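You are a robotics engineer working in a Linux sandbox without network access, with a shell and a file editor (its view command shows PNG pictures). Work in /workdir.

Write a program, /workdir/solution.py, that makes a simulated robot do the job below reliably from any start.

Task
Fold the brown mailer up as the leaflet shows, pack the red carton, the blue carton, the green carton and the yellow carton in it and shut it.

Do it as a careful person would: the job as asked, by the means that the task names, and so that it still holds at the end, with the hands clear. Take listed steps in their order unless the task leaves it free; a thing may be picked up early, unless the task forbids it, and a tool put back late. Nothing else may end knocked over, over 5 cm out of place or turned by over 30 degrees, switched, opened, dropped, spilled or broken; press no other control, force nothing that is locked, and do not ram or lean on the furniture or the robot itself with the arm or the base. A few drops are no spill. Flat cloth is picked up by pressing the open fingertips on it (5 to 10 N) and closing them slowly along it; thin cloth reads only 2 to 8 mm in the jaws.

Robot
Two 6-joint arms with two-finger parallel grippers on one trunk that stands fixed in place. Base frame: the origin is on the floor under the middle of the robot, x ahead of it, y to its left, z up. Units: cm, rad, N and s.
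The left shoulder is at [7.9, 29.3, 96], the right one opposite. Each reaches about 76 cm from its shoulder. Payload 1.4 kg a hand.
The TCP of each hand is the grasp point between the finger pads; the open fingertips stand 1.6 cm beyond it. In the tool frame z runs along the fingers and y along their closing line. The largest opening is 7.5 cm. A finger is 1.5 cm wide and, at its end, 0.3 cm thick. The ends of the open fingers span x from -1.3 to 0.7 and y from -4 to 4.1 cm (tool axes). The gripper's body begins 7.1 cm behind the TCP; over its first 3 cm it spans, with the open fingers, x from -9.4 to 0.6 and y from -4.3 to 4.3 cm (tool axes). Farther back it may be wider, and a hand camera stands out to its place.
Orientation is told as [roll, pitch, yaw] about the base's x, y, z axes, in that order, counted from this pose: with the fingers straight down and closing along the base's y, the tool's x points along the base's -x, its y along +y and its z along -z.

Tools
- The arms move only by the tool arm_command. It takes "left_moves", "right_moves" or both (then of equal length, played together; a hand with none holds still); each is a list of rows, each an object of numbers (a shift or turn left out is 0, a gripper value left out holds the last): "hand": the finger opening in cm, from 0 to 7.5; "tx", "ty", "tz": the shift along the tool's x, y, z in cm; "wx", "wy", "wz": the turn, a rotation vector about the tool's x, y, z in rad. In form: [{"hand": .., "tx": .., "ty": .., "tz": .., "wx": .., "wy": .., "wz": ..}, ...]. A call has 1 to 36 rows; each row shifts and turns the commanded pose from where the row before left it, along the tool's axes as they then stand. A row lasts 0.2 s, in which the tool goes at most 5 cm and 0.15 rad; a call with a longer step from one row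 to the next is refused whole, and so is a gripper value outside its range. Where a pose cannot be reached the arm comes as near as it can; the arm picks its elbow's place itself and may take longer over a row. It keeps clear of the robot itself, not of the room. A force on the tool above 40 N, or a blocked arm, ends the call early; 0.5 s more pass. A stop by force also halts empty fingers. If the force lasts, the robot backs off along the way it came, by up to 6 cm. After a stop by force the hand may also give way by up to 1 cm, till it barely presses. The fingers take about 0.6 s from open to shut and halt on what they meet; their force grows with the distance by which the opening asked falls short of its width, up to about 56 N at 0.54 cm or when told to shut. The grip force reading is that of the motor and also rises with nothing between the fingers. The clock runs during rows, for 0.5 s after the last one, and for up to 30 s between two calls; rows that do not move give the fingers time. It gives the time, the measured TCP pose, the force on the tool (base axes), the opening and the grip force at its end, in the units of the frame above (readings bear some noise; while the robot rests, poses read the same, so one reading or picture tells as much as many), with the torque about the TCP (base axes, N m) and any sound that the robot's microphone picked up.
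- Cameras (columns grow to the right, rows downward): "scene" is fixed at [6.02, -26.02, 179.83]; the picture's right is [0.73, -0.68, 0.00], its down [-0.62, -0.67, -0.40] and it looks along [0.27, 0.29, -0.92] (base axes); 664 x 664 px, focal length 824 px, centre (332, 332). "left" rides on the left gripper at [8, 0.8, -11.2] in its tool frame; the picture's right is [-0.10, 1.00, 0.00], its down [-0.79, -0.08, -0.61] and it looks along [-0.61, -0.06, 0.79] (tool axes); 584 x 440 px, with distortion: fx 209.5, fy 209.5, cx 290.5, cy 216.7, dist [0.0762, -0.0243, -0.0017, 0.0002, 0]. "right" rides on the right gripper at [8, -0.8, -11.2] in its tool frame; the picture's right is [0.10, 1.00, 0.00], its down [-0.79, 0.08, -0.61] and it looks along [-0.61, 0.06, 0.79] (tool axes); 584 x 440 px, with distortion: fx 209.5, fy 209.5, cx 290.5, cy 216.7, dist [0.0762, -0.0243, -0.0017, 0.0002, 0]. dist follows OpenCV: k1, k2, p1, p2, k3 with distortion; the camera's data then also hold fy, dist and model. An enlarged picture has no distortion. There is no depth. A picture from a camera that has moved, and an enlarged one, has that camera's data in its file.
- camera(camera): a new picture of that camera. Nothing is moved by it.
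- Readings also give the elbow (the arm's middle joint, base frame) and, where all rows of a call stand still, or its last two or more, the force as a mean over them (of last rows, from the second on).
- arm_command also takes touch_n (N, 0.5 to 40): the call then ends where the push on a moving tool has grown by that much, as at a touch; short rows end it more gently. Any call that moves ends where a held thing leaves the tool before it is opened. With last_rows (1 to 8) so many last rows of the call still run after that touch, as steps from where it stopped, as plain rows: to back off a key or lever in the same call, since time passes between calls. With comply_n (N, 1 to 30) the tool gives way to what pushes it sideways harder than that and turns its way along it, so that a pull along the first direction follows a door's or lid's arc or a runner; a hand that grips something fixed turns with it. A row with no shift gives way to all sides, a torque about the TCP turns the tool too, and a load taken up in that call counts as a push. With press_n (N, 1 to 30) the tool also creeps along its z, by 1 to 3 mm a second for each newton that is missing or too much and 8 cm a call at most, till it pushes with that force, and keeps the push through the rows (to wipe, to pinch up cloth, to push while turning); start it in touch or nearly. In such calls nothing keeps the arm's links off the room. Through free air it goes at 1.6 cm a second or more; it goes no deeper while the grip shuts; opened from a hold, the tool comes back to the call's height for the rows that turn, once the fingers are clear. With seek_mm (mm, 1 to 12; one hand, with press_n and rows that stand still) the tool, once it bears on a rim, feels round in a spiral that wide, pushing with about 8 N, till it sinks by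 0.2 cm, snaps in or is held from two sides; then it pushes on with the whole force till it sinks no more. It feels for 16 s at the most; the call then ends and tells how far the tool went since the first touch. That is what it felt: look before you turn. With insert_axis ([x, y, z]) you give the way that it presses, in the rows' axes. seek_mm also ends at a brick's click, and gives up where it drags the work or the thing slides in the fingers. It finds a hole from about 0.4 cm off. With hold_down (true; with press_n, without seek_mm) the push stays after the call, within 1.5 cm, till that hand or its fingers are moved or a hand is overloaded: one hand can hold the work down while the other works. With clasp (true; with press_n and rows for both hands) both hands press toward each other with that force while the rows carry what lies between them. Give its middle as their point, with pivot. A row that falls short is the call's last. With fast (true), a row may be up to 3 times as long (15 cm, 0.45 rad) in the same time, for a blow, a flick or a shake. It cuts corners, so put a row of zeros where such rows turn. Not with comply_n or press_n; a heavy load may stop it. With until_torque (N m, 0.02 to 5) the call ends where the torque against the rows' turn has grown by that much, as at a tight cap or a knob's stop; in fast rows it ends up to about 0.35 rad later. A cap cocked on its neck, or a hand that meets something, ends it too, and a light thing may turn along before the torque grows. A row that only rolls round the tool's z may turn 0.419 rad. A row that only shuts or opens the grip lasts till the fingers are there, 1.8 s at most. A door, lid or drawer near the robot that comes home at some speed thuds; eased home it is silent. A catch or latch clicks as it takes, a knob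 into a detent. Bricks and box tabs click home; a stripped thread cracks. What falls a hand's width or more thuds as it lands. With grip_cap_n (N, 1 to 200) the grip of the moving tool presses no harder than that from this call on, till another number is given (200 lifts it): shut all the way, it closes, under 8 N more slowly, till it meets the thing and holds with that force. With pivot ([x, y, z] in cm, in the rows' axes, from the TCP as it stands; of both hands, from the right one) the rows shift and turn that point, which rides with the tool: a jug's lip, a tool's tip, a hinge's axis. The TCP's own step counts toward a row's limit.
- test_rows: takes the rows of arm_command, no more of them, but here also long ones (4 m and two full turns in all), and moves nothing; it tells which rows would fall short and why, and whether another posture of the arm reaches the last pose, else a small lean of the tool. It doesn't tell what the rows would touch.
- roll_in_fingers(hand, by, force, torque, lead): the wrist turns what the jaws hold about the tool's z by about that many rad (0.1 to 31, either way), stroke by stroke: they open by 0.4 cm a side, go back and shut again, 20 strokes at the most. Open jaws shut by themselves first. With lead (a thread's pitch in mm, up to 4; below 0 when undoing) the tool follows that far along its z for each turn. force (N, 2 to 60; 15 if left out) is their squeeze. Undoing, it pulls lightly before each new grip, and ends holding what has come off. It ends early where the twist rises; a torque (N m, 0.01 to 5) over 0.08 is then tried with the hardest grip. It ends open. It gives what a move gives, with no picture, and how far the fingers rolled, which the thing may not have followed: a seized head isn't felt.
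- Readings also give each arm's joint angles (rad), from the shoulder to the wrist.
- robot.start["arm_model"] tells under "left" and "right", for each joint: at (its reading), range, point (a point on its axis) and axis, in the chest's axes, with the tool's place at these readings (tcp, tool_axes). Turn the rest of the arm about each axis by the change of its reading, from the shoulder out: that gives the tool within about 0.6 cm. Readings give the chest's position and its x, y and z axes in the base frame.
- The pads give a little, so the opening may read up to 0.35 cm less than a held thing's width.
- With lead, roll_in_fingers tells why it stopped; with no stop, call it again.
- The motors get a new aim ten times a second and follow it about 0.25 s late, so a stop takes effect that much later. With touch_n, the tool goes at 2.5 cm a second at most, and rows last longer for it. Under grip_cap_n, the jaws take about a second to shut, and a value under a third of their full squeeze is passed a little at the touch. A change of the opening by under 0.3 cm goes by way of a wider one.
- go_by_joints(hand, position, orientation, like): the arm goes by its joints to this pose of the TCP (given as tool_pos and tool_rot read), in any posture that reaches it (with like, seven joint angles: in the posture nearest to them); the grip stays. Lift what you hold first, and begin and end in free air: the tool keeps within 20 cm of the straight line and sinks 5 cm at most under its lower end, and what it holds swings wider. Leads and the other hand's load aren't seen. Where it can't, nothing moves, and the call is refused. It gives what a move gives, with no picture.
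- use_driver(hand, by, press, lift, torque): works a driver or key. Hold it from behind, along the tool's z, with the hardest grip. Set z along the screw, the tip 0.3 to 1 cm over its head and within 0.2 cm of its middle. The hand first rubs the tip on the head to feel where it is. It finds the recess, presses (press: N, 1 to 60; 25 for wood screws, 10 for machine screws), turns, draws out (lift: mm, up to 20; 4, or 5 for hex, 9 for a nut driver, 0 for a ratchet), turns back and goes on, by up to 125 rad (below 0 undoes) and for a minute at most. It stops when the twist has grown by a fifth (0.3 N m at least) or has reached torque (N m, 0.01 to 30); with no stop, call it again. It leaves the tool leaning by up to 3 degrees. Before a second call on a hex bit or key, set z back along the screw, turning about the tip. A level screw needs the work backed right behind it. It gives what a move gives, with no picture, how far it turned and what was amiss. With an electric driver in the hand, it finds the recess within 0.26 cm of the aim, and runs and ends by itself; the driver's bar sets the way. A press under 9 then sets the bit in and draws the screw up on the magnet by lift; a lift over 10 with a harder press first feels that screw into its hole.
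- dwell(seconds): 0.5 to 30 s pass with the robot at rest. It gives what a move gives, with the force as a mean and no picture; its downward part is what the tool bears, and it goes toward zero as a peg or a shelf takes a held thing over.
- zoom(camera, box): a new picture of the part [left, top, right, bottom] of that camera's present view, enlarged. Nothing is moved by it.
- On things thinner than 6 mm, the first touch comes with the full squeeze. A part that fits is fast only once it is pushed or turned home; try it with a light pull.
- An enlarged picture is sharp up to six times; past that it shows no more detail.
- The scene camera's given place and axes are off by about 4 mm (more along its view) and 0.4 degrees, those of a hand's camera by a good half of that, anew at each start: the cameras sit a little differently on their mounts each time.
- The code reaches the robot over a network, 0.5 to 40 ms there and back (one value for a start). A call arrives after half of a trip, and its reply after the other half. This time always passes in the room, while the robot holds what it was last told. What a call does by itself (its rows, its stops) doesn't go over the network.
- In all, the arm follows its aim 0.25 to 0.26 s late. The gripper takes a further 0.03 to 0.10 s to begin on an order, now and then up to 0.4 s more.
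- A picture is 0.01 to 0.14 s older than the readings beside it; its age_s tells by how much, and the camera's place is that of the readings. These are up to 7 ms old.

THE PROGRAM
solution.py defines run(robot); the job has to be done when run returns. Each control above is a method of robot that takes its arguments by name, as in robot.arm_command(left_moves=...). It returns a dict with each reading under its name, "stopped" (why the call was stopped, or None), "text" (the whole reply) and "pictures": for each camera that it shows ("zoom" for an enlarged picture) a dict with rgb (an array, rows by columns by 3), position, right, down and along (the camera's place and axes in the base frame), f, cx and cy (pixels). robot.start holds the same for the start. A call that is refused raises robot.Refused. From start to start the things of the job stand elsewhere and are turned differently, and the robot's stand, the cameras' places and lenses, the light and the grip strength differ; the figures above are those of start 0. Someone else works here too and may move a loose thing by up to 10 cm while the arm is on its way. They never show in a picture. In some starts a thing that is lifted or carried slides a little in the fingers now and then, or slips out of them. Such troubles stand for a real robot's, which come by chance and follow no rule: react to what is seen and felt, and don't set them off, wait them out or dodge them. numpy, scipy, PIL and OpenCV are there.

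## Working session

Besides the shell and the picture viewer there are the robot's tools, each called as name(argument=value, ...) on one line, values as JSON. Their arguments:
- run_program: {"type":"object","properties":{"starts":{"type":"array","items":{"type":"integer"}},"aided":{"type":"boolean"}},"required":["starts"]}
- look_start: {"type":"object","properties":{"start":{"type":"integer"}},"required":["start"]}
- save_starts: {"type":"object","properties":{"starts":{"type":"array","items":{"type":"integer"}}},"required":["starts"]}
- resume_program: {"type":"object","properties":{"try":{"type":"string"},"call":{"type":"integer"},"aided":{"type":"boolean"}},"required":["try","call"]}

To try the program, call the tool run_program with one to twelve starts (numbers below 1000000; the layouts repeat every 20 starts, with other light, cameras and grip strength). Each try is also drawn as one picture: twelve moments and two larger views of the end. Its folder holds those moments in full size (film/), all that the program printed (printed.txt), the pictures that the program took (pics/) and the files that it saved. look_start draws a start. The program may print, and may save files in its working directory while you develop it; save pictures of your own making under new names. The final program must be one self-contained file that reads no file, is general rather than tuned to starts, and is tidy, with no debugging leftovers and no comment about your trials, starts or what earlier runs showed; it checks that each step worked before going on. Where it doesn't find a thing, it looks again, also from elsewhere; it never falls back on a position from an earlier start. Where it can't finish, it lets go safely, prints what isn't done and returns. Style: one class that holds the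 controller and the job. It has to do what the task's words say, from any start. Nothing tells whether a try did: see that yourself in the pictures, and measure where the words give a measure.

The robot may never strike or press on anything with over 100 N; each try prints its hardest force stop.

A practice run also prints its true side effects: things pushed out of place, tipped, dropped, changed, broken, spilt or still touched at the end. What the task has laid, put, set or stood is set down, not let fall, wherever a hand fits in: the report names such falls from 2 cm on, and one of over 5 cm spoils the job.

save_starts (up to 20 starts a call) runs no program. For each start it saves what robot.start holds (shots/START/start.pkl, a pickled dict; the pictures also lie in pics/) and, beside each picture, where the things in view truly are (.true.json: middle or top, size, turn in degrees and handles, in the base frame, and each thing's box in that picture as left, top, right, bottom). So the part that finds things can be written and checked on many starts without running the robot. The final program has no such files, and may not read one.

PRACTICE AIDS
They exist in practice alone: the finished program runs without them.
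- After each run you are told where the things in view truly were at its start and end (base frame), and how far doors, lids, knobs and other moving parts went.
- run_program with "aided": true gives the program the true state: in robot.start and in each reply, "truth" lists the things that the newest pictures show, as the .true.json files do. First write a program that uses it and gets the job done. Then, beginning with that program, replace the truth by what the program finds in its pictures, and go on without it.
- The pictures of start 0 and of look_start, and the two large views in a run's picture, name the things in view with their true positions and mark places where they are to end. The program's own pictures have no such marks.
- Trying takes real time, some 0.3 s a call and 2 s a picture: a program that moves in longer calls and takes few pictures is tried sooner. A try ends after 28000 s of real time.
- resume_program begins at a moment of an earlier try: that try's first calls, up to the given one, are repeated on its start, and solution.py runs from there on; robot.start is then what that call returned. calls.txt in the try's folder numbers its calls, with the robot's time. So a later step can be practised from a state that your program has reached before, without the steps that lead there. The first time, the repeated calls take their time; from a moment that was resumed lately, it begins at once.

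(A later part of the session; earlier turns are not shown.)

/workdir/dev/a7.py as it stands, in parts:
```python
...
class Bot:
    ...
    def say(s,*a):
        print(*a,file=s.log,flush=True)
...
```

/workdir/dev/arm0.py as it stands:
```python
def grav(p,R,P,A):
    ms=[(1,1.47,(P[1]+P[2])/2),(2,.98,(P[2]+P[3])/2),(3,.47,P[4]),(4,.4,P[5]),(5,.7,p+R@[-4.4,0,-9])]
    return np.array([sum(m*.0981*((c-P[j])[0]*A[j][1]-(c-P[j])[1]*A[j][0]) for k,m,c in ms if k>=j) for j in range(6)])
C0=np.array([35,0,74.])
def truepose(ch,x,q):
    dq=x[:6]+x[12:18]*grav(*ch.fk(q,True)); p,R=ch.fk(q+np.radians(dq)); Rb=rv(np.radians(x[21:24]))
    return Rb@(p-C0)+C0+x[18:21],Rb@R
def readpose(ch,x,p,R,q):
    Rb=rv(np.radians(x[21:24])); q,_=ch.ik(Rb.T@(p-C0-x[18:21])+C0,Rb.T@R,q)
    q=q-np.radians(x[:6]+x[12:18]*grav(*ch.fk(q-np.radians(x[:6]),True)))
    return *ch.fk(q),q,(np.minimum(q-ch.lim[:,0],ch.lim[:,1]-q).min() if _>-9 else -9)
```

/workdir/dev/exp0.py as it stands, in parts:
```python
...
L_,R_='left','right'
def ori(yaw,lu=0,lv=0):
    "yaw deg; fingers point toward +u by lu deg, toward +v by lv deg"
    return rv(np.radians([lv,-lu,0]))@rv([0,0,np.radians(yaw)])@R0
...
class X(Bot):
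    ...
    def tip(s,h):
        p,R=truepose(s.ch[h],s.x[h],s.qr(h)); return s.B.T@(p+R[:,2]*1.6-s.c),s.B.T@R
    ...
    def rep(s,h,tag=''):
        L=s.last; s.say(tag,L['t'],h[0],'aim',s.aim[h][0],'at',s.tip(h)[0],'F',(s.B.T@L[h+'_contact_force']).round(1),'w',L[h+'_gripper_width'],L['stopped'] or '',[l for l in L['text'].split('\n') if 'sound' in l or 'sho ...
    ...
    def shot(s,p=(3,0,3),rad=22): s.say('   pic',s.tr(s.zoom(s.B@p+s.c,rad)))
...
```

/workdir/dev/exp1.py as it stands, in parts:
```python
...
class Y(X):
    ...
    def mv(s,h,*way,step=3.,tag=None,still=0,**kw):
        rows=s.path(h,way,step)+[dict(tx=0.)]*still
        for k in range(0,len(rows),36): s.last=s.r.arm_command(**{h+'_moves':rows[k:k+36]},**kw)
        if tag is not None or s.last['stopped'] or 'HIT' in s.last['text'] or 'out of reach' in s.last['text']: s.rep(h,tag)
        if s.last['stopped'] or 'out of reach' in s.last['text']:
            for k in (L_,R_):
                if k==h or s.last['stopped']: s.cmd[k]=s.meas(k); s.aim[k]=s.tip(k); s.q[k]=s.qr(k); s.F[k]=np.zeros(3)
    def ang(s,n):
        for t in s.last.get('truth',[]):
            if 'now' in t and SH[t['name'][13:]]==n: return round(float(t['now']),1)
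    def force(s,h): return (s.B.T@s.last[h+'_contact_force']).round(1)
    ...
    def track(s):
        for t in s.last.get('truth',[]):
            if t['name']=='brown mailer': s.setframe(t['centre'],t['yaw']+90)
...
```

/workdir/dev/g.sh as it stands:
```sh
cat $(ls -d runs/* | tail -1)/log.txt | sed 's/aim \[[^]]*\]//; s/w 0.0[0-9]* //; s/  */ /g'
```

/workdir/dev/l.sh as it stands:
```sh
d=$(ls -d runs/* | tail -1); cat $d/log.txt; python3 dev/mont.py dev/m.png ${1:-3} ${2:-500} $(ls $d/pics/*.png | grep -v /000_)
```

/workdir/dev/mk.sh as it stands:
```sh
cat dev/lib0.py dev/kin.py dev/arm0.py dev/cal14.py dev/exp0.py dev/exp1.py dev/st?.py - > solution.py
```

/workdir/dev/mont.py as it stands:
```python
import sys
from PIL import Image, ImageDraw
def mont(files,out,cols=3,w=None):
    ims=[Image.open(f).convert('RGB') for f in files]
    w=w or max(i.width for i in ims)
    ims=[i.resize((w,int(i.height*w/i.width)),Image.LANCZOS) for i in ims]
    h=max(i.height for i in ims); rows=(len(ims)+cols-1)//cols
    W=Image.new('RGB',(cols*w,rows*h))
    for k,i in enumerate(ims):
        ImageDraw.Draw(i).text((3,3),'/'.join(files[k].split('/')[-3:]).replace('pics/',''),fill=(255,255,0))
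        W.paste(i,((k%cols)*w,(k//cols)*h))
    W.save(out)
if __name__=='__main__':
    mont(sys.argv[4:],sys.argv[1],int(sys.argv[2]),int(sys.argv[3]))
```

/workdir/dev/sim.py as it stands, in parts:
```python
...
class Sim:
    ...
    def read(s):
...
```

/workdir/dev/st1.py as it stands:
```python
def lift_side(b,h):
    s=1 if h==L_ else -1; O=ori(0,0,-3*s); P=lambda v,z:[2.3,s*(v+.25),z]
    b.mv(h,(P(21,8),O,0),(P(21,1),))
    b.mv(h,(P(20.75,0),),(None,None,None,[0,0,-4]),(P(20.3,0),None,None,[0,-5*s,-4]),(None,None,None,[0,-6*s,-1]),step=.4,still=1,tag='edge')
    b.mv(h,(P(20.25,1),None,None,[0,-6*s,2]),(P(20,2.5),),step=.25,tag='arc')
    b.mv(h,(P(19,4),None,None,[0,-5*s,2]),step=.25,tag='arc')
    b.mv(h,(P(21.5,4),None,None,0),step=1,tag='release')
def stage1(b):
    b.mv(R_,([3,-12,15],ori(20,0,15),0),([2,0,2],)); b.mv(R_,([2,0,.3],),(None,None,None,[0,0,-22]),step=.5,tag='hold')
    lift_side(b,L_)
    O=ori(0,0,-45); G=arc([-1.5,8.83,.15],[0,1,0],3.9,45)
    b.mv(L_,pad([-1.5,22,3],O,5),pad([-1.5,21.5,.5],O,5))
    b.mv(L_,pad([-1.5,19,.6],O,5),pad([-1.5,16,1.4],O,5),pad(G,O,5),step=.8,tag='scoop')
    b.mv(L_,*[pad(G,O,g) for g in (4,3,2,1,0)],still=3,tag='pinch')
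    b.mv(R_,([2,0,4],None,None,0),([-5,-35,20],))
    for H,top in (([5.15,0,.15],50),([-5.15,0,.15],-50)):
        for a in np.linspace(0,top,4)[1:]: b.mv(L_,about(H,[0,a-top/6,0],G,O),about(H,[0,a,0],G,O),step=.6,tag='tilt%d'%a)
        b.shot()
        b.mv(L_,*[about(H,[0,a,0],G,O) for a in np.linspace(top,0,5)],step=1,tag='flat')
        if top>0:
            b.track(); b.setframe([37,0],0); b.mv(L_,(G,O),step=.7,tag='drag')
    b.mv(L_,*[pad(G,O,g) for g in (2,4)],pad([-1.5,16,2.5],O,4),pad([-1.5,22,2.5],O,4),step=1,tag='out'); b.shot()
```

View /workdir/dev/s.png

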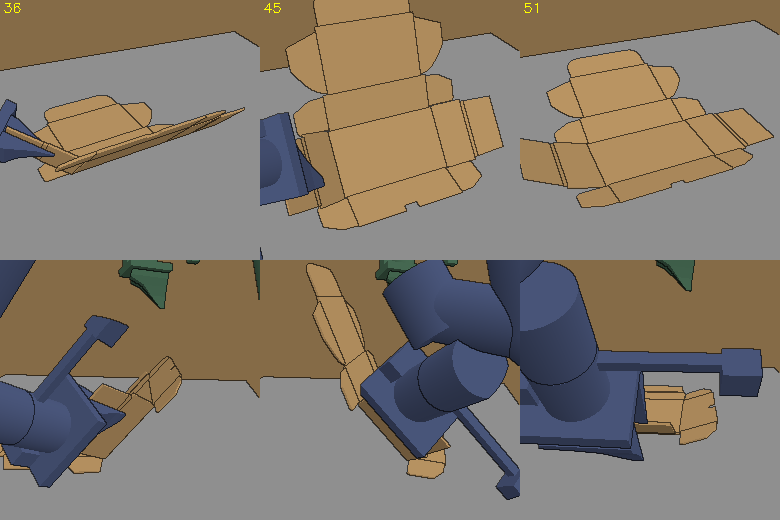

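run_program(starts=[14], aided=true)

```text
start 14: the program ran to its end; ended at 52 s after 24 calls; force stops 0; side effects: none; picture: runs/014_start14/film.png
truly, at the start (base frame, cm): brown mailer middle [33.5, 0.3, 74.1], turned -83.0 degrees; red carton middle [50.5, 20.3, 75.0], turned -134.0 degrees; brown mailer inside top [33.9, 0.3, 74.3], turned -83.0 degrees; blue carton middle [49.8, -21.6, 75.0], turned 89.0 degrees; green carton middle [58.0, 20.4, 75.0], turned 83.0 degrees; yellow carton middle [55.6, -16.1, 75.0], turned -110.0 degrees; brown mailer right inner wall middle [35.6, -17.3, 74.1], turned to -0.0 degrees (shut 90.0, open 0.0); brown mailer left inner wall middle [31.3, 17.8, 74.1], turned to -0.0 degrees (shut 90.0, open 0.0); brown mailer right wall top middle [35.3, -14.3, 74.1], turned to -0.0 degrees (shut 90.0, open 0.0); brown mailer right front ear middle [27.1, -11.3, 74.1], turned to -0.0 degrees (shut 90.0, open 0.0); brown mailer left wall top middle [31.7, 14.8, 74.1], turned to -0.0 degrees (shut 90.0, open 0.0); brown mailer right outer wall middle [34.9, -11.3, 74.1], turned to -0.0 degrees (shut 90.0, open 0.0)
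truly, at the end (base frame, cm): brown mailer middle [33.6, 0.1, 74.2], turned -83.0 degrees; red carton middle [50.5, 20.3, 75.0], turned -134.0 degrees; brown mailer inside top [34.0, 0.2, 74.3], turned -83.0 degrees; blue carton middle [49.8, -21.6, 75.0], turned 89.0 degrees; green carton middle [58.0, 20.4, 75.0], turned 83.0 degrees; yellow carton middle [55.6, -16.1, 75.0], turned -110.0 degrees; brown mailer left inner wall middle [31.4, 17.7, 74.2], turned to -0.0 degrees (shut 90.0, open 0.0); brown mailer left wall top middle [31.7, 14.7, 74.2], turned to -0.0 degrees (shut 90.0, open 0.0); brown mailer left outer wall middle [32.1, 11.6, 74.2], turned to 0.0 degrees (shut 90.0, open 0.0); brown mailer left back ear middle [39.9, 11.7, 74.2], turned to 0.0 degrees (shut 90.0, open 0.0); brown mailer left lid wing middle [47.9, 11.7, 74.2], turned to 0.0 degrees (shut 90.0, open 0.0); brown mailer left front ear middle [24.5, 9.8, 74.2], turned to 0.0 degrees (shut 90.0, open 0.0); brown mailer back wall middle [41.4, 1.1, 74.2], turned to 0.0 degrees (shut 90.0, open 0.0); brown mailer lid middle [49.1, 2.1, 74.2], turned to -0.0 degrees (shut 90.0, open 0.0); brown mailer front wall middle [25.8, -0.9, 74.2], turned to 0.0 degrees (shut 90.0, open 0.0); brown mailer right inner wall middle [35.8, -17.4, 74.2], turned to -0.0 degrees (shut 90.0, open 0.0)
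truly, parts that move: brown mailer right inner wall turns from 90 (shut) to 0 (open) degrees: -0 at the start, -0 to -0 on the way, -0 at the end; brown mailer left inner wall turns from 90 (shut) to 0 (open) degrees: -0 at the start, -0 to 0.2 on the way, -0 at the end; brown mailer right wall top turns from 90 (shut) to 0 (open) degrees: -0 at the start, -0 to -0 on the way, -0 at the end; brown mailer right front ear turns from 90 (shut) to 0 (open) degrees: -0 at the start, -0 to -0 on the way, 0 at the end; brown mailer left wall top turns from 90 (shut) to 0 (open) degrees: -0 at the start, -0 to -0 on the way, -0 at the end; brown mailer right outer wall turns from 90 (shut) to 0 (open) degrees: -0 at the start, -0 to -0 on the way, 0 at the end; brown mailer back wall turns from 90 (shut) to 0 (open) degrees: -0 at the start, -0 to -0 on the way, 0 at the end; brown mailer front wall turns from 90 (shut) to 0 (open) degrees: 0 at the start, 0 to 0 on the way, 0 at the end
```

```bash
cd /workdir; sh dev/g.sh; sh dev/l.sh 3 450 >/dev/null
```

```text
hold 6.9 r at [ 1.9 -0.56 -0.08] F [ 1.2 2. 19.8] box[33.5 0.3 0.1] 7/0
edge 12.6 l at [ 2.44 20.4 0.08] F [ 1. 7.8 -0.4] box[33.5 0.3 0.1] 7/0
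arc 15.6 l at [ 2.77 18. 2.71] F [-0.6 0.2 -3. ] box[33.5 0.2 0.1] 7/0
arc 17.7 l at [ 2.46 17.09 4.04] F [ 0.6 0.4 -2.5] box[33.5 0.2 0.1] 7/0
release 18.9 l at [ 2.27 21.27 3.87] F [ 2.6 -1.6 -1.1] box[33.5 0.2 0.1] 7/0
scoop 24.4 l at [-2. 9.99 4.58] F [ 1. 1.2 -2.3] w 5.0 box[33.5 0.2 0.1] 7/0
pinch 26.5 l at [-1.64 11.71 2.89] F [ 0.2 -0. 1.8] box[33.5 0.2 0.1] 7/0
tilt16 32.8 l at [-0.21 11.65 4.55] F [-2.8 -1.1 1.3] box[33.6 0.1 0.2] 7/0
tilt33 34.6 l at [ 1.1 11.73 5.93] F [-3.3 -0.4 1.6] box[33.6 0.1 0.2] 7/0
tilt50 36.5 l at [ 2.94 11.68 6.71] F [-3.9 -0.1 2.3] box[33.6 0.1 0.2] 7/0
 pic box[33.6 0.1 0.2] 7/0
flat 38.9 l at [-2.53 11.75 2.95] F [ 2.2 0.7 -2.8] box[33.6 0.1 0.2] 7/0
drag 41.0 l at [-1.31 11.65 2.79] F [-2.7 0. 1. ] box[33.6 0.1 0.2] 7/0
tilt-16 42.8 l at [-3.04 11.62 3.69] F [ 2.2 0.3 -1.9] box[33.6 0.1 0.2] 7/0
tilt-33 44.6 l at [-4.22 11.54 4.26] F [ 1.9 0.8 -3.1] box[33.6 0.1 0.2] 7/0
tilt-50 46.4 l at [-5.69 11.62 4.28] F [1. 0.9 2.8] box[33.6 0.1 0.2] 7/0
 pic box[33.6 0.1 0.2] 7/0
flat 48.7 l at [-0.87 11.6 2.76] F [-2.6 0. 1.4] box[33.6 0.1 0.2] 7/0
out 52.3 l at [-1.57 20.58 3.74] F [-2.7 -1.2 1.6] w 4.0 box[33.6 0.1 0.2] 7/0
 pic box[33.6 0.1 0.2] 7/0
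```

View /workdir/dev/m.png

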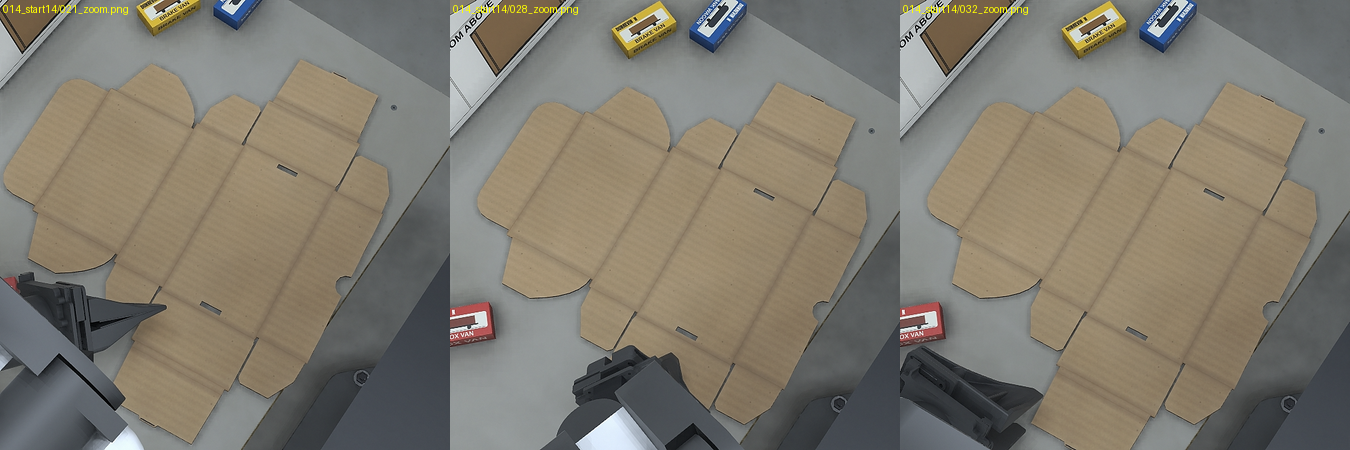

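```bash
cd /workdir; sh dev/mk.sh <<'E'
def run(robot):
    b=Y(robot)
    b.mv(R_,([3,-12,15],ori(20,0,15),0),([2,0,2],)); b.mv(R_,([2,0,.3],),(None,None,None,[0,0,-22]),step=.5,tag='hold')
    b.mv(L_,([2,20,15],ori(0),0)); b.shot((0,15,0),8)
    for g in (4,0):
      for lean in (-10,-3,4):
        for dn in (3,6):
            b.track()
            if g and lean<-5: lean=12
            O=ori(0,0,-lean); off=-O[:,1]*g/2 if g else O[:,1]*.25
            P=lambda v,z:np.array([2.3,v,z])+off
            b.mv(L_,(P(21,3),O,g,0),(P(21,1),))
            b.mv(L_,(P(20.7,0),),(None,None,None,[0,0,-dn]),step=.4,still=1); z0=(b.tip(L_)[0]-P(20.3,0))[1:]
            b.mv(L_,(P(20.3,0),None,None,[0,-dn-4,-dn]),step=.3,still=2); z1=(b.tip(L_)[0]-P(20.3,0))[1:]
            o=[b.force(L_)[1:]]
            for z,pre in ((.5,6),(1.8,6),(1.8,3),(1.8,1.5),(1.8,0)):
                b.mv(L_,(P(20.3-z*z/20,z),None,None,[0,-pre,0]),step=.15); o+=['|%.2f %.1f'%(b.tip(L_)[0][2]-off[2],b.force(L_)[1]),b.ang('Lo'),b.ang('Lt')]
            b.mv(L_,(P(22,1.3),None,None,0),(P(22,3),)); r=b.ang('Lt')
            b.say(g,lean,dn,z0,z1,*o)
            if r and r>.5: b.mv(L_,(P(19,3),),(P(19,.2),),(P(19,3),))
    b.rep(L_)
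E
```

```text
(no output)
```

run_program(starts=[14], aided=true)

```text
start 14: the program ran to its end; ended at 148 s after 116 calls; force stops 0; side effects: mailer is still touched; picture: runs/015_start14/film.png
truly, at the start (base frame, cm): brown mailer middle [33.5, 0.3, 74.1], turned -83.0 degrees; red carton middle [50.5, 20.3, 75.0], turned -134.0 degrees; brown mailer inside top [33.9, 0.3, 74.3], turned -83.0 degrees; blue carton middle [49.8, -21.6, 75.0], turned 89.0 degrees; green carton middle [58.0, 20.4, 75.0], turned 83.0 degrees; yellow carton middle [55.6, -16.1, 75.0], turned -110.0 degrees; brown mailer right inner wall middle [35.6, -17.3, 74.1], turned to -0.0 degrees (shut 90.0, open 0.0); brown mailer left inner wall middle [31.3, 17.8, 74.1], turned to -0.0 degrees (shut 90.0, open 0.0); brown mailer right wall top middle [35.3, -14.3, 74.1], turned to -0.0 degrees (shut 90.0, open 0.0); brown mailer right front ear middle [27.1, -11.3, 74.1], turned to -0.0 degrees (shut 90.0, open 0.0); brown mailer left wall top middle [31.7, 14.8, 74.1], turned to -0.0 degrees (shut 90.0, open 0.0); brown mailer right outer wall middle [34.9, -11.3, 74.1], turned to -0.0 degrees (shut 90.0, open 0.0)
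truly, at the end (base frame, cm): brown mailer middle [33.6, -0.2, 74.1], turned -83.0 degrees; red carton middle [50.5, 20.3, 75.0], turned -134.0 degrees; brown mailer inside top [34.0, -0.2, 74.3], turned -83.0 degrees; blue carton middle [49.8, -21.6, 75.0], turned 89.0 degrees; green carton middle [58.0, 20.4, 75.0], turned 83.0 degrees; yellow carton middle [55.6, -16.1, 75.0], turned -110.0 degrees; brown mailer back wall middle [41.4, 0.7, 74.2], turned to 0.0 degrees (shut 90.0, open 0.0); brown mailer left inner wall middle [31.5, 17.3, 74.2], turned to 0.7 degrees (shut 90.0, open 0.0); brown mailer left wall top middle [31.8, 14.3, 74.2], turned to 0.5 degrees (shut 90.0, open 0.0); brown mailer front wall middle [25.7, -1.2, 74.2], turned to 0.1 degrees (shut 90.0, open 0.0); brown mailer right outer wall middle [34.9, -11.8, 74.2], turned to 0.1 degrees (shut 90.0, open 0.0); brown mailer left outer wall middle [32.2, 11.3, 74.2], turned to 0.1 degrees (shut 90.0, open 0.0); brown mailer right back ear middle [42.5, -10.0, 74.2], turned to 0.0 degrees (shut 90.0, open 0.0); brown mailer left back ear middle [40.0, 11.3, 74.2], turned to 0.0 degrees (shut 90.0, open 0.0); brown mailer lid middle [49.1, 1.6, 74.2], turned to -0.0 degrees (shut 90.0, open 0.0); brown mailer right front ear middle [27.1, -11.8, 74.2], turned to 0.0 degrees (shut 90.0, open 0.0)
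truly, parts that move: brown mailer right inner wall turns from 90 (shut) to 0 (open) degrees: -0 at the start, -0 to -0 on the way, -0 at the end; brown mailer left inner wall turns from 90 (shut) to 0 (open) degrees: -0 at the start, -0 to 8.6 on the way, 0.7 at the end; brown mailer right wall top turns from 90 (shut) to 0 (open) degrees: -0 at the start, -0 to -0 on the way, -0 at the end; brown mailer right front ear turns from 90 (shut) to 0 (open) degrees: -0 at the start, -0 to -0 on the way, 0 at the end; brown mailer left wall top turns from 90 (shut) to 0 (open) degrees: -0 at the start, -0.2 to 8.6 on the way, 0.5 at the end; brown mailer right outer wall turns from 90 (shut) to 0 (open) degrees: -0 at the start, -0 to 0.1 on the way, 0.1 at the end; brown mailer back wall turns from 90 (shut) to 0 (open) degrees: -0 at the start, -0 to 0.1 on the way, 0 at the end; brown mailer front wall turns from 90 (shut) to 0 (open) degrees: 0 at the start, 0 to 0.1 on the way, 0.1 at the end
```

```bash
cd /workdir; sh dev/g.sh
```

```text
hold 7.0 r at [ 2. -0.67 -0.09] F [ 0.2 1.5 20.3] box[33.5 0.3 0.1] 7/0
 pic box[33.5 0.3 0.1] 7/0
4 12 3 [ 0.65 -0.04] [-0.2 0.09] [9. 2.1] |0.43 8.4 1.2 0.4 |2.17 0.2 0.8 1.2 |2.13 -0.3 0.8 1.2 |1.89 -1.2 0.8 1.2 |1.78 -0.6 0.8 1.2
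4 12 6 [ 0.71 -0.1 ] [-0.37 0.04] [11.8 2.4] |0.40 6.8 2.4 1.5 |1.66 5.3 4.3 6.0 |1.73 2.8 4.9 6.0 |1.75 1.3 5.1 6.0 |1.73 1.2 5.0 4.3
4 -3 3 [0.47 0.27] [0.08 0.3 ] [11.5 13.6] |0.44 -0.7 0.0 -0.2 |1.64 -0.0 0.0 -0.2 |1.66 -1.6 0.0 -0.2 |1.73 1.0 0.0 -0.2 |1.71 -0.6 0.0 -0.2
4 -3 6 [0.56 0.26] [-1.94 0.32] [6.3 9.6] |0.51 0.1 0.0 -0.2 |1.69 -0.2 0.0 -0.2 |1.80 -1.0 0.0 -0.2 |1.76 -2.0 0.0 -0.2 |1.77 0.8 0.0 -0.2
4 4 3 [ 0.46 -0.05] [-0.18 -0.05] [8.1 2.9] |0.15 5.6 0.7 -0.2 |1.52 5.3 2.8 5.2 |1.65 4.5 3.4 5.2 |1.55 0.4 3.4 4.6 |1.60 1.8 0.1 0.6
4 4 6 [ 0.48 -0.13] [-0.33 -0.04] [12.1 5.2] |0.28 7.4 1.4 -0.1 |1.60 6.1 3.0 5.3 |1.71 3.6 3.5 5.4 |1.69 2.1 3.6 5.4 |1.66 -0.4 0.2 0.5
0 -10 3 [ 0.26 -0.02] [-0.13 -0.02] [12.2 1.7] |0.22 6.8 0.0 1.5 |1.62 5.9 0.7 8.2 |1.82 4.5 2.5 7.7 |1.85 2.6 3.2 7.1 |1.81 1.0 4.6 5.5
0 -10 6 [ 0.22 -0.15] [-0.29 -0.16] [15. 3.7] |0.17 6.7 0.0 1.4 |1.59 7.4 0.3 8.6 |1.76 1.4 1.4 8.4 |1.77 1.6 2.9 7.0 |1.84 0.8 0.0 0.2
0 -3 3 [ 0.43 -0.08] [-0.15 -0.09] [9.2 1.7] |0.23 9.1 0.0 1.6 |1.53 6.7 1.6 7.0 |1.66 4.2 2.2 7.1 |1.64 4.0 2.4 6.8 |1.60 1.6 3.6 5.3
0 -3 6 [ 0.47 -0.14] [-0.29 -0.1 ] [12.6 5.4] |0.33 8.0 0.0 2.6 |1.50 7.1 2.3 6.5 |1.63 1.7 3.0 6.5 |1.60 3.1 3.1 6.4 |1.62 0.9 4.3 5.2
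0 4 3 [ 0.41 -0.09] [-0.17 -0.02] [11.3 1.5] |0.27 7.1 0.0 1.6 |1.58 6.1 2.2 6.3 |1.67 2.5 2.6 6.5 |1.70 0.9 3.4 5.8 |1.71 -0.1 4.3 4.9
0 4 6 [ 0.47 -0.14] [-0.32 -0.06] [11.9 6.3] |0.25 7.1 0.0 1.8 |1.57 7.6 2.8 5.9 |1.63 3.9 3.1 6.1 |1.66 3.6 3.3 6.1 |1.65 -0.2 0.1 0.5
 147.8 l at [ 2.76 22.09 2.59] F [ 0.1 -0.9 -2.3] box[33.6 -0.2 0.1] 7/0
```

```bash
cd /workdir
python3 - <<'E'
s=open('dev/st1.py').read()
s=s.replace("O=ori(0,0,-3*s)","O=ori(0,0,3*s)").replace("[0,0,-4]),(P(20.3,0),None,None,[0,-5*s,-4]),(None,None,None,[0,-6*s,-1]),step=.4,still=1","[0,0,-4.5]),(P(20.3,0),None,None,[0,-8.5*s,-4.5]),step=.4,still=2").replace("[0,-6*s,2]","[0,-5*s,0]").replace("[0,-5*s,2]","[0,-3*s,0]")
open('dev/st1.py','w').write(s)
E
sh dev/mk.sh <<'E'
def run(robot):
    b=Y(robot); stage1(b)
E
```

```text
(no output)
```

run_program(starts=[14], aided=true)

```text
start 14: the program ran to its end; ended at 53 s after 24 calls; force stops 0; side effects: none; picture: runs/016_start14/film.png
truly, at the start (base frame, cm): brown mailer middle [33.5, 0.3, 74.1], turned -83.0 degrees; red carton middle [50.5, 20.3, 75.0], turned -134.0 degrees; brown mailer inside top [33.9, 0.3, 74.3], turned -83.0 degrees; blue carton middle [49.8, -21.6, 75.0], turned 89.0 degrees; green carton middle [58.0, 20.4, 75.0], turned 83.0 degrees; yellow carton middle [55.6, -16.1, 75.0], turned -110.0 degrees; brown mailer right inner wall middle [35.6, -17.3, 74.1], turned to -0.0 degrees (shut 90.0, open 0.0); brown mailer left inner wall middle [31.3, 17.8, 74.1], turned to -0.0 degrees (shut 90.0, open 0.0); brown mailer right wall top middle [35.3, -14.3, 74.1], turned to -0.0 degrees (shut 90.0, open 0.0); brown mailer right front ear middle [27.1, -11.3, 74.1], turned to -0.0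 degrees (shut 90.0, open 0.0); brown mailer left wall top middle [31.7, 14.8, 74.1], turned to -0.0 degrees (shut 90.0, open 0.0); brown mailer right outer wall middle [34.9, -11.3, 74.1], turned to -0.0 degrees (shut 90.0, open 0.0)
truly, at the end (base frame, cm): brown mailer middle [33.5, 0.1, 74.2], turned -83.0 degrees; red carton middle [50.5, 20.3, 75.0], turned -134.0 degrees; brown mailer inside top [33.9, 0.1, 74.3], turned -83.0 degrees; blue carton middle [49.8, -21.6, 75.0], turned 89.0 degrees; green carton middle [58.0, 20.4, 75.0], turned 83.0 degrees; yellow carton middle [55.6, -16.1, 75.0], turned -110.0 degrees; brown mailer left inner wall middle [31.4, 17.6, 74.2], turned to 0.0 degrees (shut 90.0, open 0.0); brown mailer left wall top middle [31.7, 14.6, 74.2], turned to -0.1 degrees (shut 90.0, open 0.0); brown mailer left outer wall middle [32.1, 11.6, 74.2], turned to 0.1 degrees (shut 90.0, open 0.0); brown mailer left back ear middle [39.9, 11.7, 74.2], turned to 0.0 degrees (shut 90.0, open 0.0); brown mailer left lid wing middle [47.9, 11.6, 74.2], turned to -0.0 degrees (shut 90.0, open 0.0); brown mailer left front ear middle [24.5, 9.8, 74.2], turned to 0.0 degrees (shut 90.0, open 0.0); brown mailer back wall middle [41.4, 1.0, 74.1], turned to 0.0 degrees (shut 90.0, open 0.0); brown mailer lid middle [49.1, 2.0, 74.2], turned to 0.0 degrees (shut 90.0, open 0.0); brown mailer front wall middle [25.7, -0.9, 74.2], turned to 0.0 degrees (shut 90.0, open 0.0); brown mailer right inner wall middle [35.7, -17.5, 74.2], turned to -0.0 degrees (shut 90.0, open 0.0)
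truly, parts that move: brown mailer right inner wall turns from 90 (shut) to 0 (open) degrees: -0 at the start, -0 to -0 on the way, -0 at the end; brown mailer left inner wall turns from 90 (shut) to 0 (open) degrees: -0 at the start, -0 to 6.8 on the way, 0 at the end; brown mailer right wall top turns from 90 (shut) to 0 (open) degrees: -0 at the start, -0 to -0 on the way, -0 at the end; brown mailer right front ear turns from 90 (shut) to 0 (open) degrees: -0 at the start, -0 to -0 on the way, 0 at the end; brown mailer left wall top turns from 90 (shut) to 0 (open) degrees: -0 at the start, -0.1 to 7.2 on the way, -0.1 at the end; brown mailer right outer wall turns from 90 (shut) to 0 (open) degrees: -0 at the start, -0 to -0 on the way, 0 at the end; brown mailer back wall turns from 90 (shut) to 0 (open) degrees: -0 at the start, -0 to -0 on the way, 0 at the end; brown mailer front wall turns from 90 (shut) to 0 (open) degrees: 0 at the start, 0 to 0 on the way, 0 at the end
```

```bash
cd /workdir; sh dev/g.sh; sh dev/l.sh 3 450 >/dev/null; tail -2 $(ls -d runs/* | tail -1)/calls.txt
```

```text
hold 6.9 r at [ 2.03 -0.63 -0.07] F [ 1.1 1.9 20.1] box[33.5 0.3 0.1] 7/0
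edge 13.0 l at [ 2.44 20.27 -0.05] F [-2.3 11.1 4.4] box[33.5 0.2 0.1] 7/0
arc 16.0 l at [ 2.48 19.98 2.24] F [ 0.5 6. -0.8] box[33.5 0.2 0.1] 7/0 Li=6 Lt=7 Lo=4
arc 18.1 l at [ 2.49 17.94 3.71] F [ 0.4 0.3 -2.7] box[33.5 0.2 0.1] 7/0
release 19.3 l at [ 2.17 21.34 3.74] F [ 4.5 -1.5 -0.7] box[33.5 0.2 0.1] 7/0
scoop 24.8 l at [-2.03 9.99 4.56] F [ 1. 1. -2.6] w 4.99 box[33.5 0.2 0.1] 7/0
pinch 26.9 l at [-1.66 11.72 2.86] F [ 0.1 -1.1 2.3] box[33.5 0.2 0.1] 7/0
tilt16 33.2 l at [-0.17 11.6 4.57] F [-3. -0.7 2. ] box[33.5 0.1 0.2] 7/0
tilt33 35.0 l at [ 1.26 11.71 5.78] F [-2.3 -0.4 3.1] box[33.5 0.1 0.2] 7/0
tilt50 36.7 l at [ 3.03 11.57 6.57] F [-3.9 -0.4 1.5] box[33.5 0.1 0.2] 7/0
 pic box[33.5 0.1 0.2] 7/0
flat 39.1 l at [-2.51 11.67 2.94] F [ 2.3 0.8 -2.2] box[33.5 0.1 0.2] 7/0
drag 41.2 l at [-1.25 11.65 2.73] F [-3.5 -0.2 1.2] box[33.5 0.1 0.2] 7/0
tilt-16 43.0 l at [-3. 11.59 3.67] F [ 2.9 0.2 -2.2] box[33.5 0.1 0.2] 7/0
tilt-33 45.0 l at [-4.05 11.51 4.31] F [ 2.4 0.6 -0.5] box[33.5 0.1 0.2] 7/0
tilt-50 46.8 l at [-5.64 11.51 4.28] F [1. 0.6 2.5] box[33.5 0.1 0.2] 7/0
 pic box[33.5 0.1 0.2] 7/0
flat 49.1 l at [-0.97 11.62 2.72] F [-2. -0.2 1.6] box[33.5 0.1 0.2] 7/0
out 52.7 l at [-1.51 20.6 3.74] F [-2.7 -1.2 0.5] w 4.02 box[33.5 0.1 0.2] 7/0
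 pic box[33.5 0.1 0.2] 7/0
23 52.7 s arm_command
24 52.7 s zoom
```

View /workdir/dev/m.png

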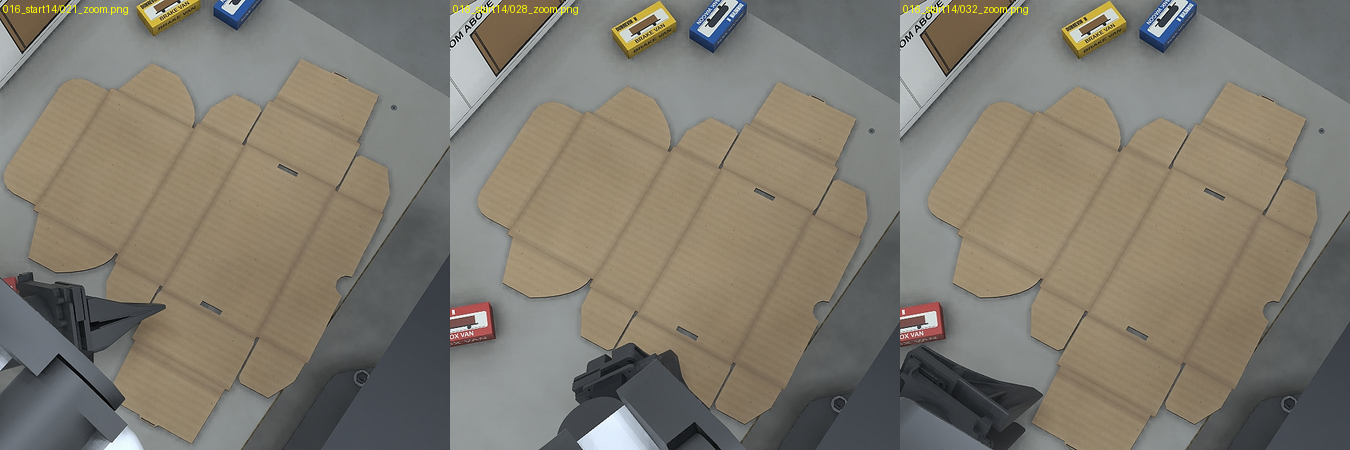

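```bash
cd /workdir; python3 - <<'E'
s=open('dev/st1.py').read()
a=s.index("    b.mv(h,(P(20.25,1)"); e=s.index("def stage1")
s=s[:a]+'''    b.mv(h,(P(20.25,.7),None,None,[0,-pre*s,0]),(P(20.1,1.7),),step=.25)
    for z in (2.3,2.8,3.3,3.8,4.3): b.mv(h,(P(14.6+(5.7**2-z*z)**.5,z),),step=.25,tag='arc')
    b.mv(h,(P(21.5,4.3),None,None,0),step=1,tag='release')
'''+s[e:]
s=s.replace("def lift_side(b,h):","def lift_side(b,h,pre=8):").replace("    lift_side(b,L_)\n","""    for pre in (8,10,6):
        b.track(); lift_side(b,L_,pre)
        if b.ang('Lt')>2: break
    else: return
""")
open('dev/st1.py','w').write(s)
E
sh dev/mk.sh <<'E'
def run(robot):
    b=Y(robot); stage1(b)
E
```

```text
(no output)
```

run_program(starts=[14], aided=true)

```text
start 14: the program ran to its end; ended at 49 s after 29 calls; force stops 0; side effects: mailer is still touched; picture: runs/017_start14/film.png
truly, at the start (base frame, cm): brown mailer middle [33.5, 0.3, 74.1], turned -83.0 degrees; red carton middle [50.5, 20.3, 75.0], turned -134.0 degrees; brown mailer inside top [33.9, 0.3, 74.3], turned -83.0 degrees; blue carton middle [49.8, -21.6, 75.0], turned 89.0 degrees; green carton middle [58.0, 20.4, 75.0], turned 83.0 degrees; yellow carton middle [55.6, -16.1, 75.0], turned -110.0 degrees; brown mailer right inner wall middle [35.6, -17.3, 74.1], turned to -0.0 degrees (shut 90.0, open 0.0); brown mailer left inner wall middle [31.3, 17.8, 74.1], turned to -0.0 degrees (shut 90.0, open 0.0); brown mailer right wall top middle [35.3, -14.3, 74.1], turned to -0.0 degrees (shut 90.0, open 0.0); brown mailer right front ear middle [27.1, -11.3, 74.1], turned to -0.0 degrees (shut 90.0, open 0.0); brown mailer left wall top middle [31.7, 14.8, 74.1], turned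 to -0.0 degrees (shut 90.0, open 0.0); brown mailer right outer wall middle [34.9, -11.3, 74.1], turned to -0.0 degrees (shut 90.0, open 0.0)
truly, at the end (base frame, cm): brown mailer middle [33.5, -0.2, 74.1], turned -83.0 degrees; red carton middle [50.5, 20.3, 75.0], turned -134.0 degrees; brown mailer inside top [33.9, -0.2, 74.3], turned -83.0 degrees; blue carton middle [49.8, -21.6, 75.0], turned 89.0 degrees; green carton middle [58.0, 20.4, 75.0], turned 83.0 degrees; yellow carton middle [55.6, -16.1, 75.0], turned -110.0 degrees; brown mailer left inner wall middle [31.4, 17.0, 75.4], turned to 27.5 degrees (shut 90.0, open 0.0); brown mailer back wall middle [41.4, 0.8, 74.1], turned to 0.0 degrees (shut 90.0, open 0.0); brown mailer left wall top middle [31.8, 14.4, 74.2], turned to 0.8 degrees (shut 90.0, open 0.0); brown mailer front wall middle [25.7, -1.1, 74.2], turned to 0.2 degrees (shut 90.0, open 0.0); brown mailer right outer wall middle [34.9, -11.7, 74.1], turned to 0.0 degrees (shut 90.0, open 0.0); brown mailer left outer wall middle [32.1, 11.3, 74.2], turned to 0.1 degrees (shut 90.0, open 0.0); brown mailer right back ear middle [42.5, -9.9, 74.2], turned to 0.0 degrees (shut 90.0, open 0.0); brown mailer left back ear middle [39.9, 11.4, 74.2], turned to 0.0 degrees (shut 90.0, open 0.0); brown mailer lid middle [49.1, 1.7, 74.2], turned to -0.0 degrees (shut 90.0, open 0.0); brown mailer right front ear middle [27.1, -11.8, 74.2], turned to 0.0 degrees (shut 90.0, open 0.0)
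truly, parts that move: brown mailer right inner wall turns from 90 (shut) to 0 (open) degrees: -0 at the start, -0 to -0 on the way, -0 at the end; brown mailer left inner wall turns from 90 (shut) to 0 (open) degrees: -0 at the start, -0.6 to 55.5 on the way, 27.5 at the end; brown mailer right wall top turns from 90 (shut) to 0 (open) degrees: -0 at the start, -0 to -0 on the way, -0 at the end; brown mailer right front ear turns from 90 (shut) to 0 (open) degrees: -0 at the start, -0 to -0 on the way, 0 at the end; brown mailer left wall top turns from 90 (shut) to 0 (open) degrees: -0 at the start, -0.6 to 14.2 on the way, 0.8 at the end; brown mailer right outer wall turns from 90 (shut) to 0 (open) degrees: -0 at the start, -0 to -0 on the way, 0 at the end; brown mailer back wall turns from 90 (shut) to 0 (open) degrees: -0 at the start, -0 to -0 on the way, 0 at the end; brown mailer front wall turns from 90 (shut) to 0 (open) degrees: 0 at the start, 0 to 0.2 on the way, 0.2 at the end
```

```bash
cd /workdir; sh dev/g.sh; tail -2 $(ls -d runs/* | tail -1)/calls.txt
```

```text
hold 6.9 r at [ 2.03 -0.63 -0.07] F [ 1.1 1.9 20.1] box[33.5 0.3 0.1] 7/0
edge 13.1 l at [ 2.47 20.15 -0.04] F [-1.3 11.2 1.7] box[33.5 0.1 0.1] 7/0
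arc 16.5 l at [ 2.54 19.68 2.19] F [ 1.7 10. -0.4] box[33.5 0.1 0.1] 7/0 Li=11 Lt=11
arc 17.6 l at [ 2.49 19.48 2.57] F [ 3.2 10.6 1.5] box[33.5 0.1 0.1] 7/0 Li=14 Lt=13
arc 18.8 l at [ 3. 16.22 3.3 ] F [ 0.2 1.1 -1.7] box[33.5 0.1 0.1] 7/0
arc 19.9 l at [ 2.99 15.83 3.8 ] F [ 0.1 0.1 -3.1] box[33.5 0.1 0.1] 7/0
arc 21.1 l at [ 3.03 15.34 4.33] F [ 0.9 -0.1 -1.9] box[33.5 0.1 0.1] 7/0
release 22.4 l at [ 2.27 21.35 4.28] F [ 1.6 -1.4 -0.7] box[33.5 0.1 0.1] 7/0
edge 26.5 l at [ 2.33 20.28 -0.1 ] F [-3. 12.2 0.9] box[33.5 0. 0.1] 7/0
arc 29.8 l at [ 2.35 19.52 2.22] F [ 1.5 11.8 0.2] box[33.5 -0.2 0.1] 7/0 Li=12 Lt=11
arc 30.9 l at [ 2.34 19.3 2.67] F [ 1.8 10.7 1.6] box[33.5 -0.2 0.1] 7/0 Li=15 Lt=13
arc 32.1 l at [ 2.36 18.94 3.25] F [ 1.2 10.4 1.9] box[33.5 -0.2 0.1] 7/0 Li=22 Lt=14
arc 33.2 l at [ 2.37 18.45 3.78] F [ 1. 10.4 5.1] box[33.5 -0.2 0.1] 7/0 Li=32 Lt=12
arc 34.5 l at [ 2.36 17.54 4.49] F [1.1 8.2 7.8] box[33.5 -0.2 0.1] 7/0 Li=53 Lt=5
release 36.0 l at [ 2.2 21.53 4.24] F [ 1.2 -0.9 -0.8] box[33.5 -0.2 0.1] 7/0 Li=24
edge 40.1 l at [ 2.27 20.31 -0.02] F [-3.7 11. 4.1] box[33.5 -0.2 0.1] 7/0 Li=26
arc 43.4 l at [ 2.34 18.74 2.11] F [ 0.1 3.1 -0.4] box[33.5 -0.2 0.1] 7/0 Li=47 Lt=7
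arc 44.5 l at [ 2.34 18.15 2.62] F [-0.6 2.7 -1.5] box[33.5 -0.2 0.1] 7/0 Li=51 Lt=9
arc 45.7 l at [ 2.33 17.79 3.05] F [-0.6 1.8 -1.9] box[33.5 -0.2 0.1] 7/0 Li=52 Lt=10 Lo=3
arc 46.8 l at [ 2.37 17.2 3.63] F [-0.5 1.9 -2.5] box[33.5 -0.2 0.1] 7/0 Li=54 Lt=11 Lo=6
arc 48.0 l at [ 2.36 16.72 4.13] F [-1.1 2.2 -2.4] box[33.5 -0.2 0.1] 7/0 Li=55 Lt=11 Lo=10
release 49.3 l at [ 2.26 21.35 4.13] F [ 0.9 0.9 -1.4] box[33.5 -0.2 0.1] 7/0 Li=27
28 48.0 s arm_command
29 49.3 s arm_command
```

```bash
cd /workdir
sed -i "s/for pre in (8,10,6)/for pre in (11,12,12)/; s/b.ang('Lt')>2/b.ang('Li')>6/; s/for z in (2.3,2.8,3.3,3.8,4.3): b.mv(h,(P(14.6+(5.7\*\*2-z\*z)\*\*.5,z),),step=.25,tag='arc')/b.mv(h,*[(P(14.6+(5.7**2-z*z)**.5,z),) for z in (2.3,2.8,3.3,3.8,4.1)],step=.35,tag='arc')/" dev/st1.py
sh dev/mk.sh <<'E'
def run(robot):
    b=Y(robot); stage1(b)
E
grep -n "5.7" solution.py | cut -c1-150 | tail -1
```

```text
182:    b.mv(h,*[(P(14.6+(5.7**2-z*z)**.5,z),) for z in (2.3,2.8,3.3,3.8,4.1)],step=.35,tag='arc')
```

run_program(starts=[14], aided=true)

```text
start 14: the program ran to its end; ended at 61 s after 29 calls; force stops 1, the hardest at 40 N; side effects: none; picture: runs/018_start14/film.png
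truly, at the start (base frame, cm): brown mailer middle [33.5, 0.3, 74.1], turned -83.0 degrees; red carton middle [50.5, 20.3, 75.0], turned -134.0 degrees; brown mailer inside top [33.9, 0.3, 74.3], turned -83.0 degrees; blue carton middle [49.8, -21.6, 75.0], turned 89.0 degrees; green carton middle [58.0, 20.4, 75.0], turned 83.0 degrees; yellow carton middle [55.6, -16.1, 75.0], turned -110.0 degrees; brown mailer right inner wall middle [35.6, -17.3, 74.1], turned to -0.0 degrees (shut 90.0, open 0.0); brown mailer left inner wall middle [31.3, 17.8, 74.1], turned to -0.0 degrees (shut 90.0, open 0.0); brown mailer right wall top middle [35.3, -14.3, 74.1], turned to -0.0 degrees (shut 90.0, open 0.0); brown mailer right front ear middle [27.1, -11.3, 74.1], turned to -0.0 degrees (shut 90.0, open 0.0); brown mailer left wall top middle [31.7, 14.8, 74.1], turned to -0.0 degrees (shut 90.0, open 0.0); brown mailer right outer wall middle [34.9, -11.3, 74.1], turned to -0.0 degrees (shut 90.0, open 0.0)
truly, at the end (base frame, cm): brown mailer middle [37.5, -3.4, 74.1], turned -88.0 degrees; red carton middle [50.5, 20.3, 75.0], turned -134.0 degrees; brown mailer inside top [37.9, -3.4, 74.3], turned -88.0 degrees; blue carton middle [49.8, -21.6, 75.0], turned 89.0 degrees; green carton middle [58.0, 20.4, 75.0], turned 83.0 degrees; yellow carton middle [55.6, -16.1, 75.0], turned -110.0 degrees; brown mailer left inner wall middle [36.9, 13.6, 77.4], turned to 8.3 degrees (shut 90.0, open 0.0); brown mailer left wall top middle [37.0, 11.0, 76.0], turned to 1.4 degrees (shut 90.0, open 0.0); brown mailer left outer wall middle [37.1, 8.0, 75.0], turned to 18.3 degrees (shut 90.0, open 0.0); brown mailer left front ear middle [29.6, 7.1, 75.0], turned to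 0.2 degrees (shut 90.0, open 0.0); brown mailer left back ear middle [44.8, 7.6, 74.9], turned to 0.1 degrees (shut 90.0, open 0.0); brown mailer left lid wing middle [52.4, 6.8, 77.2], turned to 0.1 degrees (shut 90.0, open 0.0); brown mailer right inner wall middle [38.1, -21.1, 74.3], turned to 0.0 degrees (shut 90.0, open 0.0); brown mailer front wall middle [29.8, -3.7, 75.1], turned to 19.5 degrees (shut 90.0, open 0.0); brown mailer back wall middle [45.3, -3.2, 74.9], turned to 16.4 degrees (shut 90.0, open 0.0); brown mailer right wall top middle [38.0, -18.1, 74.2], turned to 0.1 degrees (shut 90.0, open 0.0)
truly, parts that move: brown mailer right inner wall turns from 90 (shut) to 0 (open) degrees: -0 at the start, -0 to -0 on the way, 0 at the end; brown mailer left inner wall turns from 90 (shut) to 0 (open) degrees: -0 at the start, -0 to 11.3 on the way, 8.3 at the end; brown mailer right wall top turns from 90 (shut) to 0 (open) degrees: -0 at the start, -0 to 0.1 on the way, 0.1 at the end; brown mailer right front ear turns from 90 (shut) to 0 (open) degrees: -0 at the start, -0 to 0.3 on the way, 0.3 at the end; brown mailer left wall top turns from 90 (shut) to 0 (open) degrees: -0 at the start, -1.4 to 7.7 on the way, 1.4 at the end; brown mailer right outer wall turns from 90 (shut) to 0 (open) degrees: -0 at the start, -0 to 0.5 on the way, 0.1 at the end; brown mailer back wall turns from 90 (shut) to 0 (open) degrees: -0 at the start, -0 to 45.9 on the way, 16.4 at the end; brown mailer front wall turns from 90 (shut) to 0 (open) degrees: 0 at the start, 0 to 45 on the way, 19.5 at the end
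```

```bash
cd /workdir; sh dev/g.sh; tail -2 $(ls -d runs/* | tail -1)/calls.txt
```

```text
hold 6.9 r at [ 1.9 -0.56 -0.08] F [ 1.2 2. 19.8] box[33.5 0.3 0.1] 7/0
edge 13.0 l at [ 2.46 20.07 -0.04] F [-4.1 11.6 1.3] box[33.6 0. 0.1] 7/0
arc 17.7 l at [ 3.23 14.43 4.31] F [-0.4 1.3 -2.5] box[33.6 -0.1 0.1] 7/0 Li=5
release 18.9 l at [ 2.3 21.2 4.1] F [ 4.5 -1.4 -0.6] box[33.6 -0.1 0.1] 7/0 Li=5
edge 23.0 l at [ 2.38 20.22 -0.01] F [ 0.3 10.2 3.1] box[33.6 -0.3 0.1] 7/0 Li=5
None 24.4 l at [ 2.47 19.71 0.64] F [0.5 0.3 1.2] stopped in row 5 (right hand): the force on the tool passed its limit at 40 N (the readings are from after the stop); the commanded pose is now the measured one box[33.8 -1. 0.1] 7/0 Li=8
arc 27.6 l at [ 2.24 18.93 3.66] F [-0.4 0.5 -2.5] box[33.8 -1. 0.1] 7/0 Li=8
release 28.7 l at [ 2.17 21.74 4.1 ] F [ 3.4 -2. -1.4] box[33.8 -1. 0.1] 7/0 Li=8
scoop 34.2 l at [-2.11 10.55 3.88] F [-0.1 2.4 -2.9] w 4.99 box[33.8 -1.6 0.1] 7/0 Lt=5 Li=11 Lo=26
pinch 36.4 l at [-1.64 11.64 3. ] F [-2.6 -0.7 3.3] w 0.23 box[33.9 -1.6 0.1] 7/0 Lt=6 Li=2 Lo=37
tilt16 41.9 l at [ 0.31 11.49 4.62] F [-1.4 0.7 4.3] w 0.23 box[35.1 -1.5 1.4] 6/13 Lt=5 Li=2 Lo=38 B=12
tilt33 43.6 l at [ 1.87 11.36 6.05] F [-1.5 0.8 4.7] w 0.23 box[35.7 -1.5 2.8] 6/30 Lt=5 Li=2 Lo=36 B=28
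tilt50 45.4 l at [ 3.65 11.4 6.98] F [-1.9 -0.4 5. ] w 0.23 box[36.4 -1.4 4. ] 6/47 Lt=6 Li=2 Lo=35 B=45
 pic box[36.4 -1.4 4. ] 6/47 Lt=6 Li=2 Lo=35 B=45
flat 47.9 l at [-2.27 11.57 3.09] F [1.4 0.4 0. ] w 0.23 box[33. -1.8 0.2] 6/1 Lt=6 Li=2 Lo=37 B=17
drag 49.8 l at [-1.53 11.36 3.04] F [-2.4 -2.1 2.4] w 0.23 box[37.4 -1.7 0.1] 1/0 Lt=5 Li=2 Lo=38 B=16
tilt-16 51.6 l at [-3.41 11.48 3.82] F [2.6 1.7 0.6] w 0.23 box[36.3 -1.5 1.5] 1/13 Lt=5 Li=2 Lo=37 F=11 B=16
tilt-33 53.3 l at [-4.75 11.35 4.27] F [1.1 2.9 0.4] w 0.23 box[35.7 -1.7 2.8] 1/30 Lt=5 Li=2 Lo=36 F=28 B=16
tilt-50 55.1 l at [-5.93 11.23 4.45] F [0.3 1.1 5.3] w 0.23 box[35.1 -1.9 4.1] 2/47 Lt=6 Li=2 Lo=34 F=45 B=16
 pic box[35.2 -1.9 4.2] 2/47 Lt=6 Li=2 Lo=34 F=44 B=16
flat 57.5 l at [-0.67 11.34 3.06] F [-1.6 -0.8 2.2] w 0.23 box[38.4 -1.8 0.3] 1/2 Lt=7 Li=2 Lo=36 F=19 B=16
out 61.0 l at [-1.42 20.92 3.68] F [-3.4 -2.3 1.3] w 3.92 box[37.5 -3.4 0.1] 2/0 Li=8 Lo=18 F=19 B=16
 pic box[37.5 -3.4 0.1] 2/0 Li=8 Lo=18 F=19 B=16
28 61.0 s arm_command
29 61.1 s zoom
```

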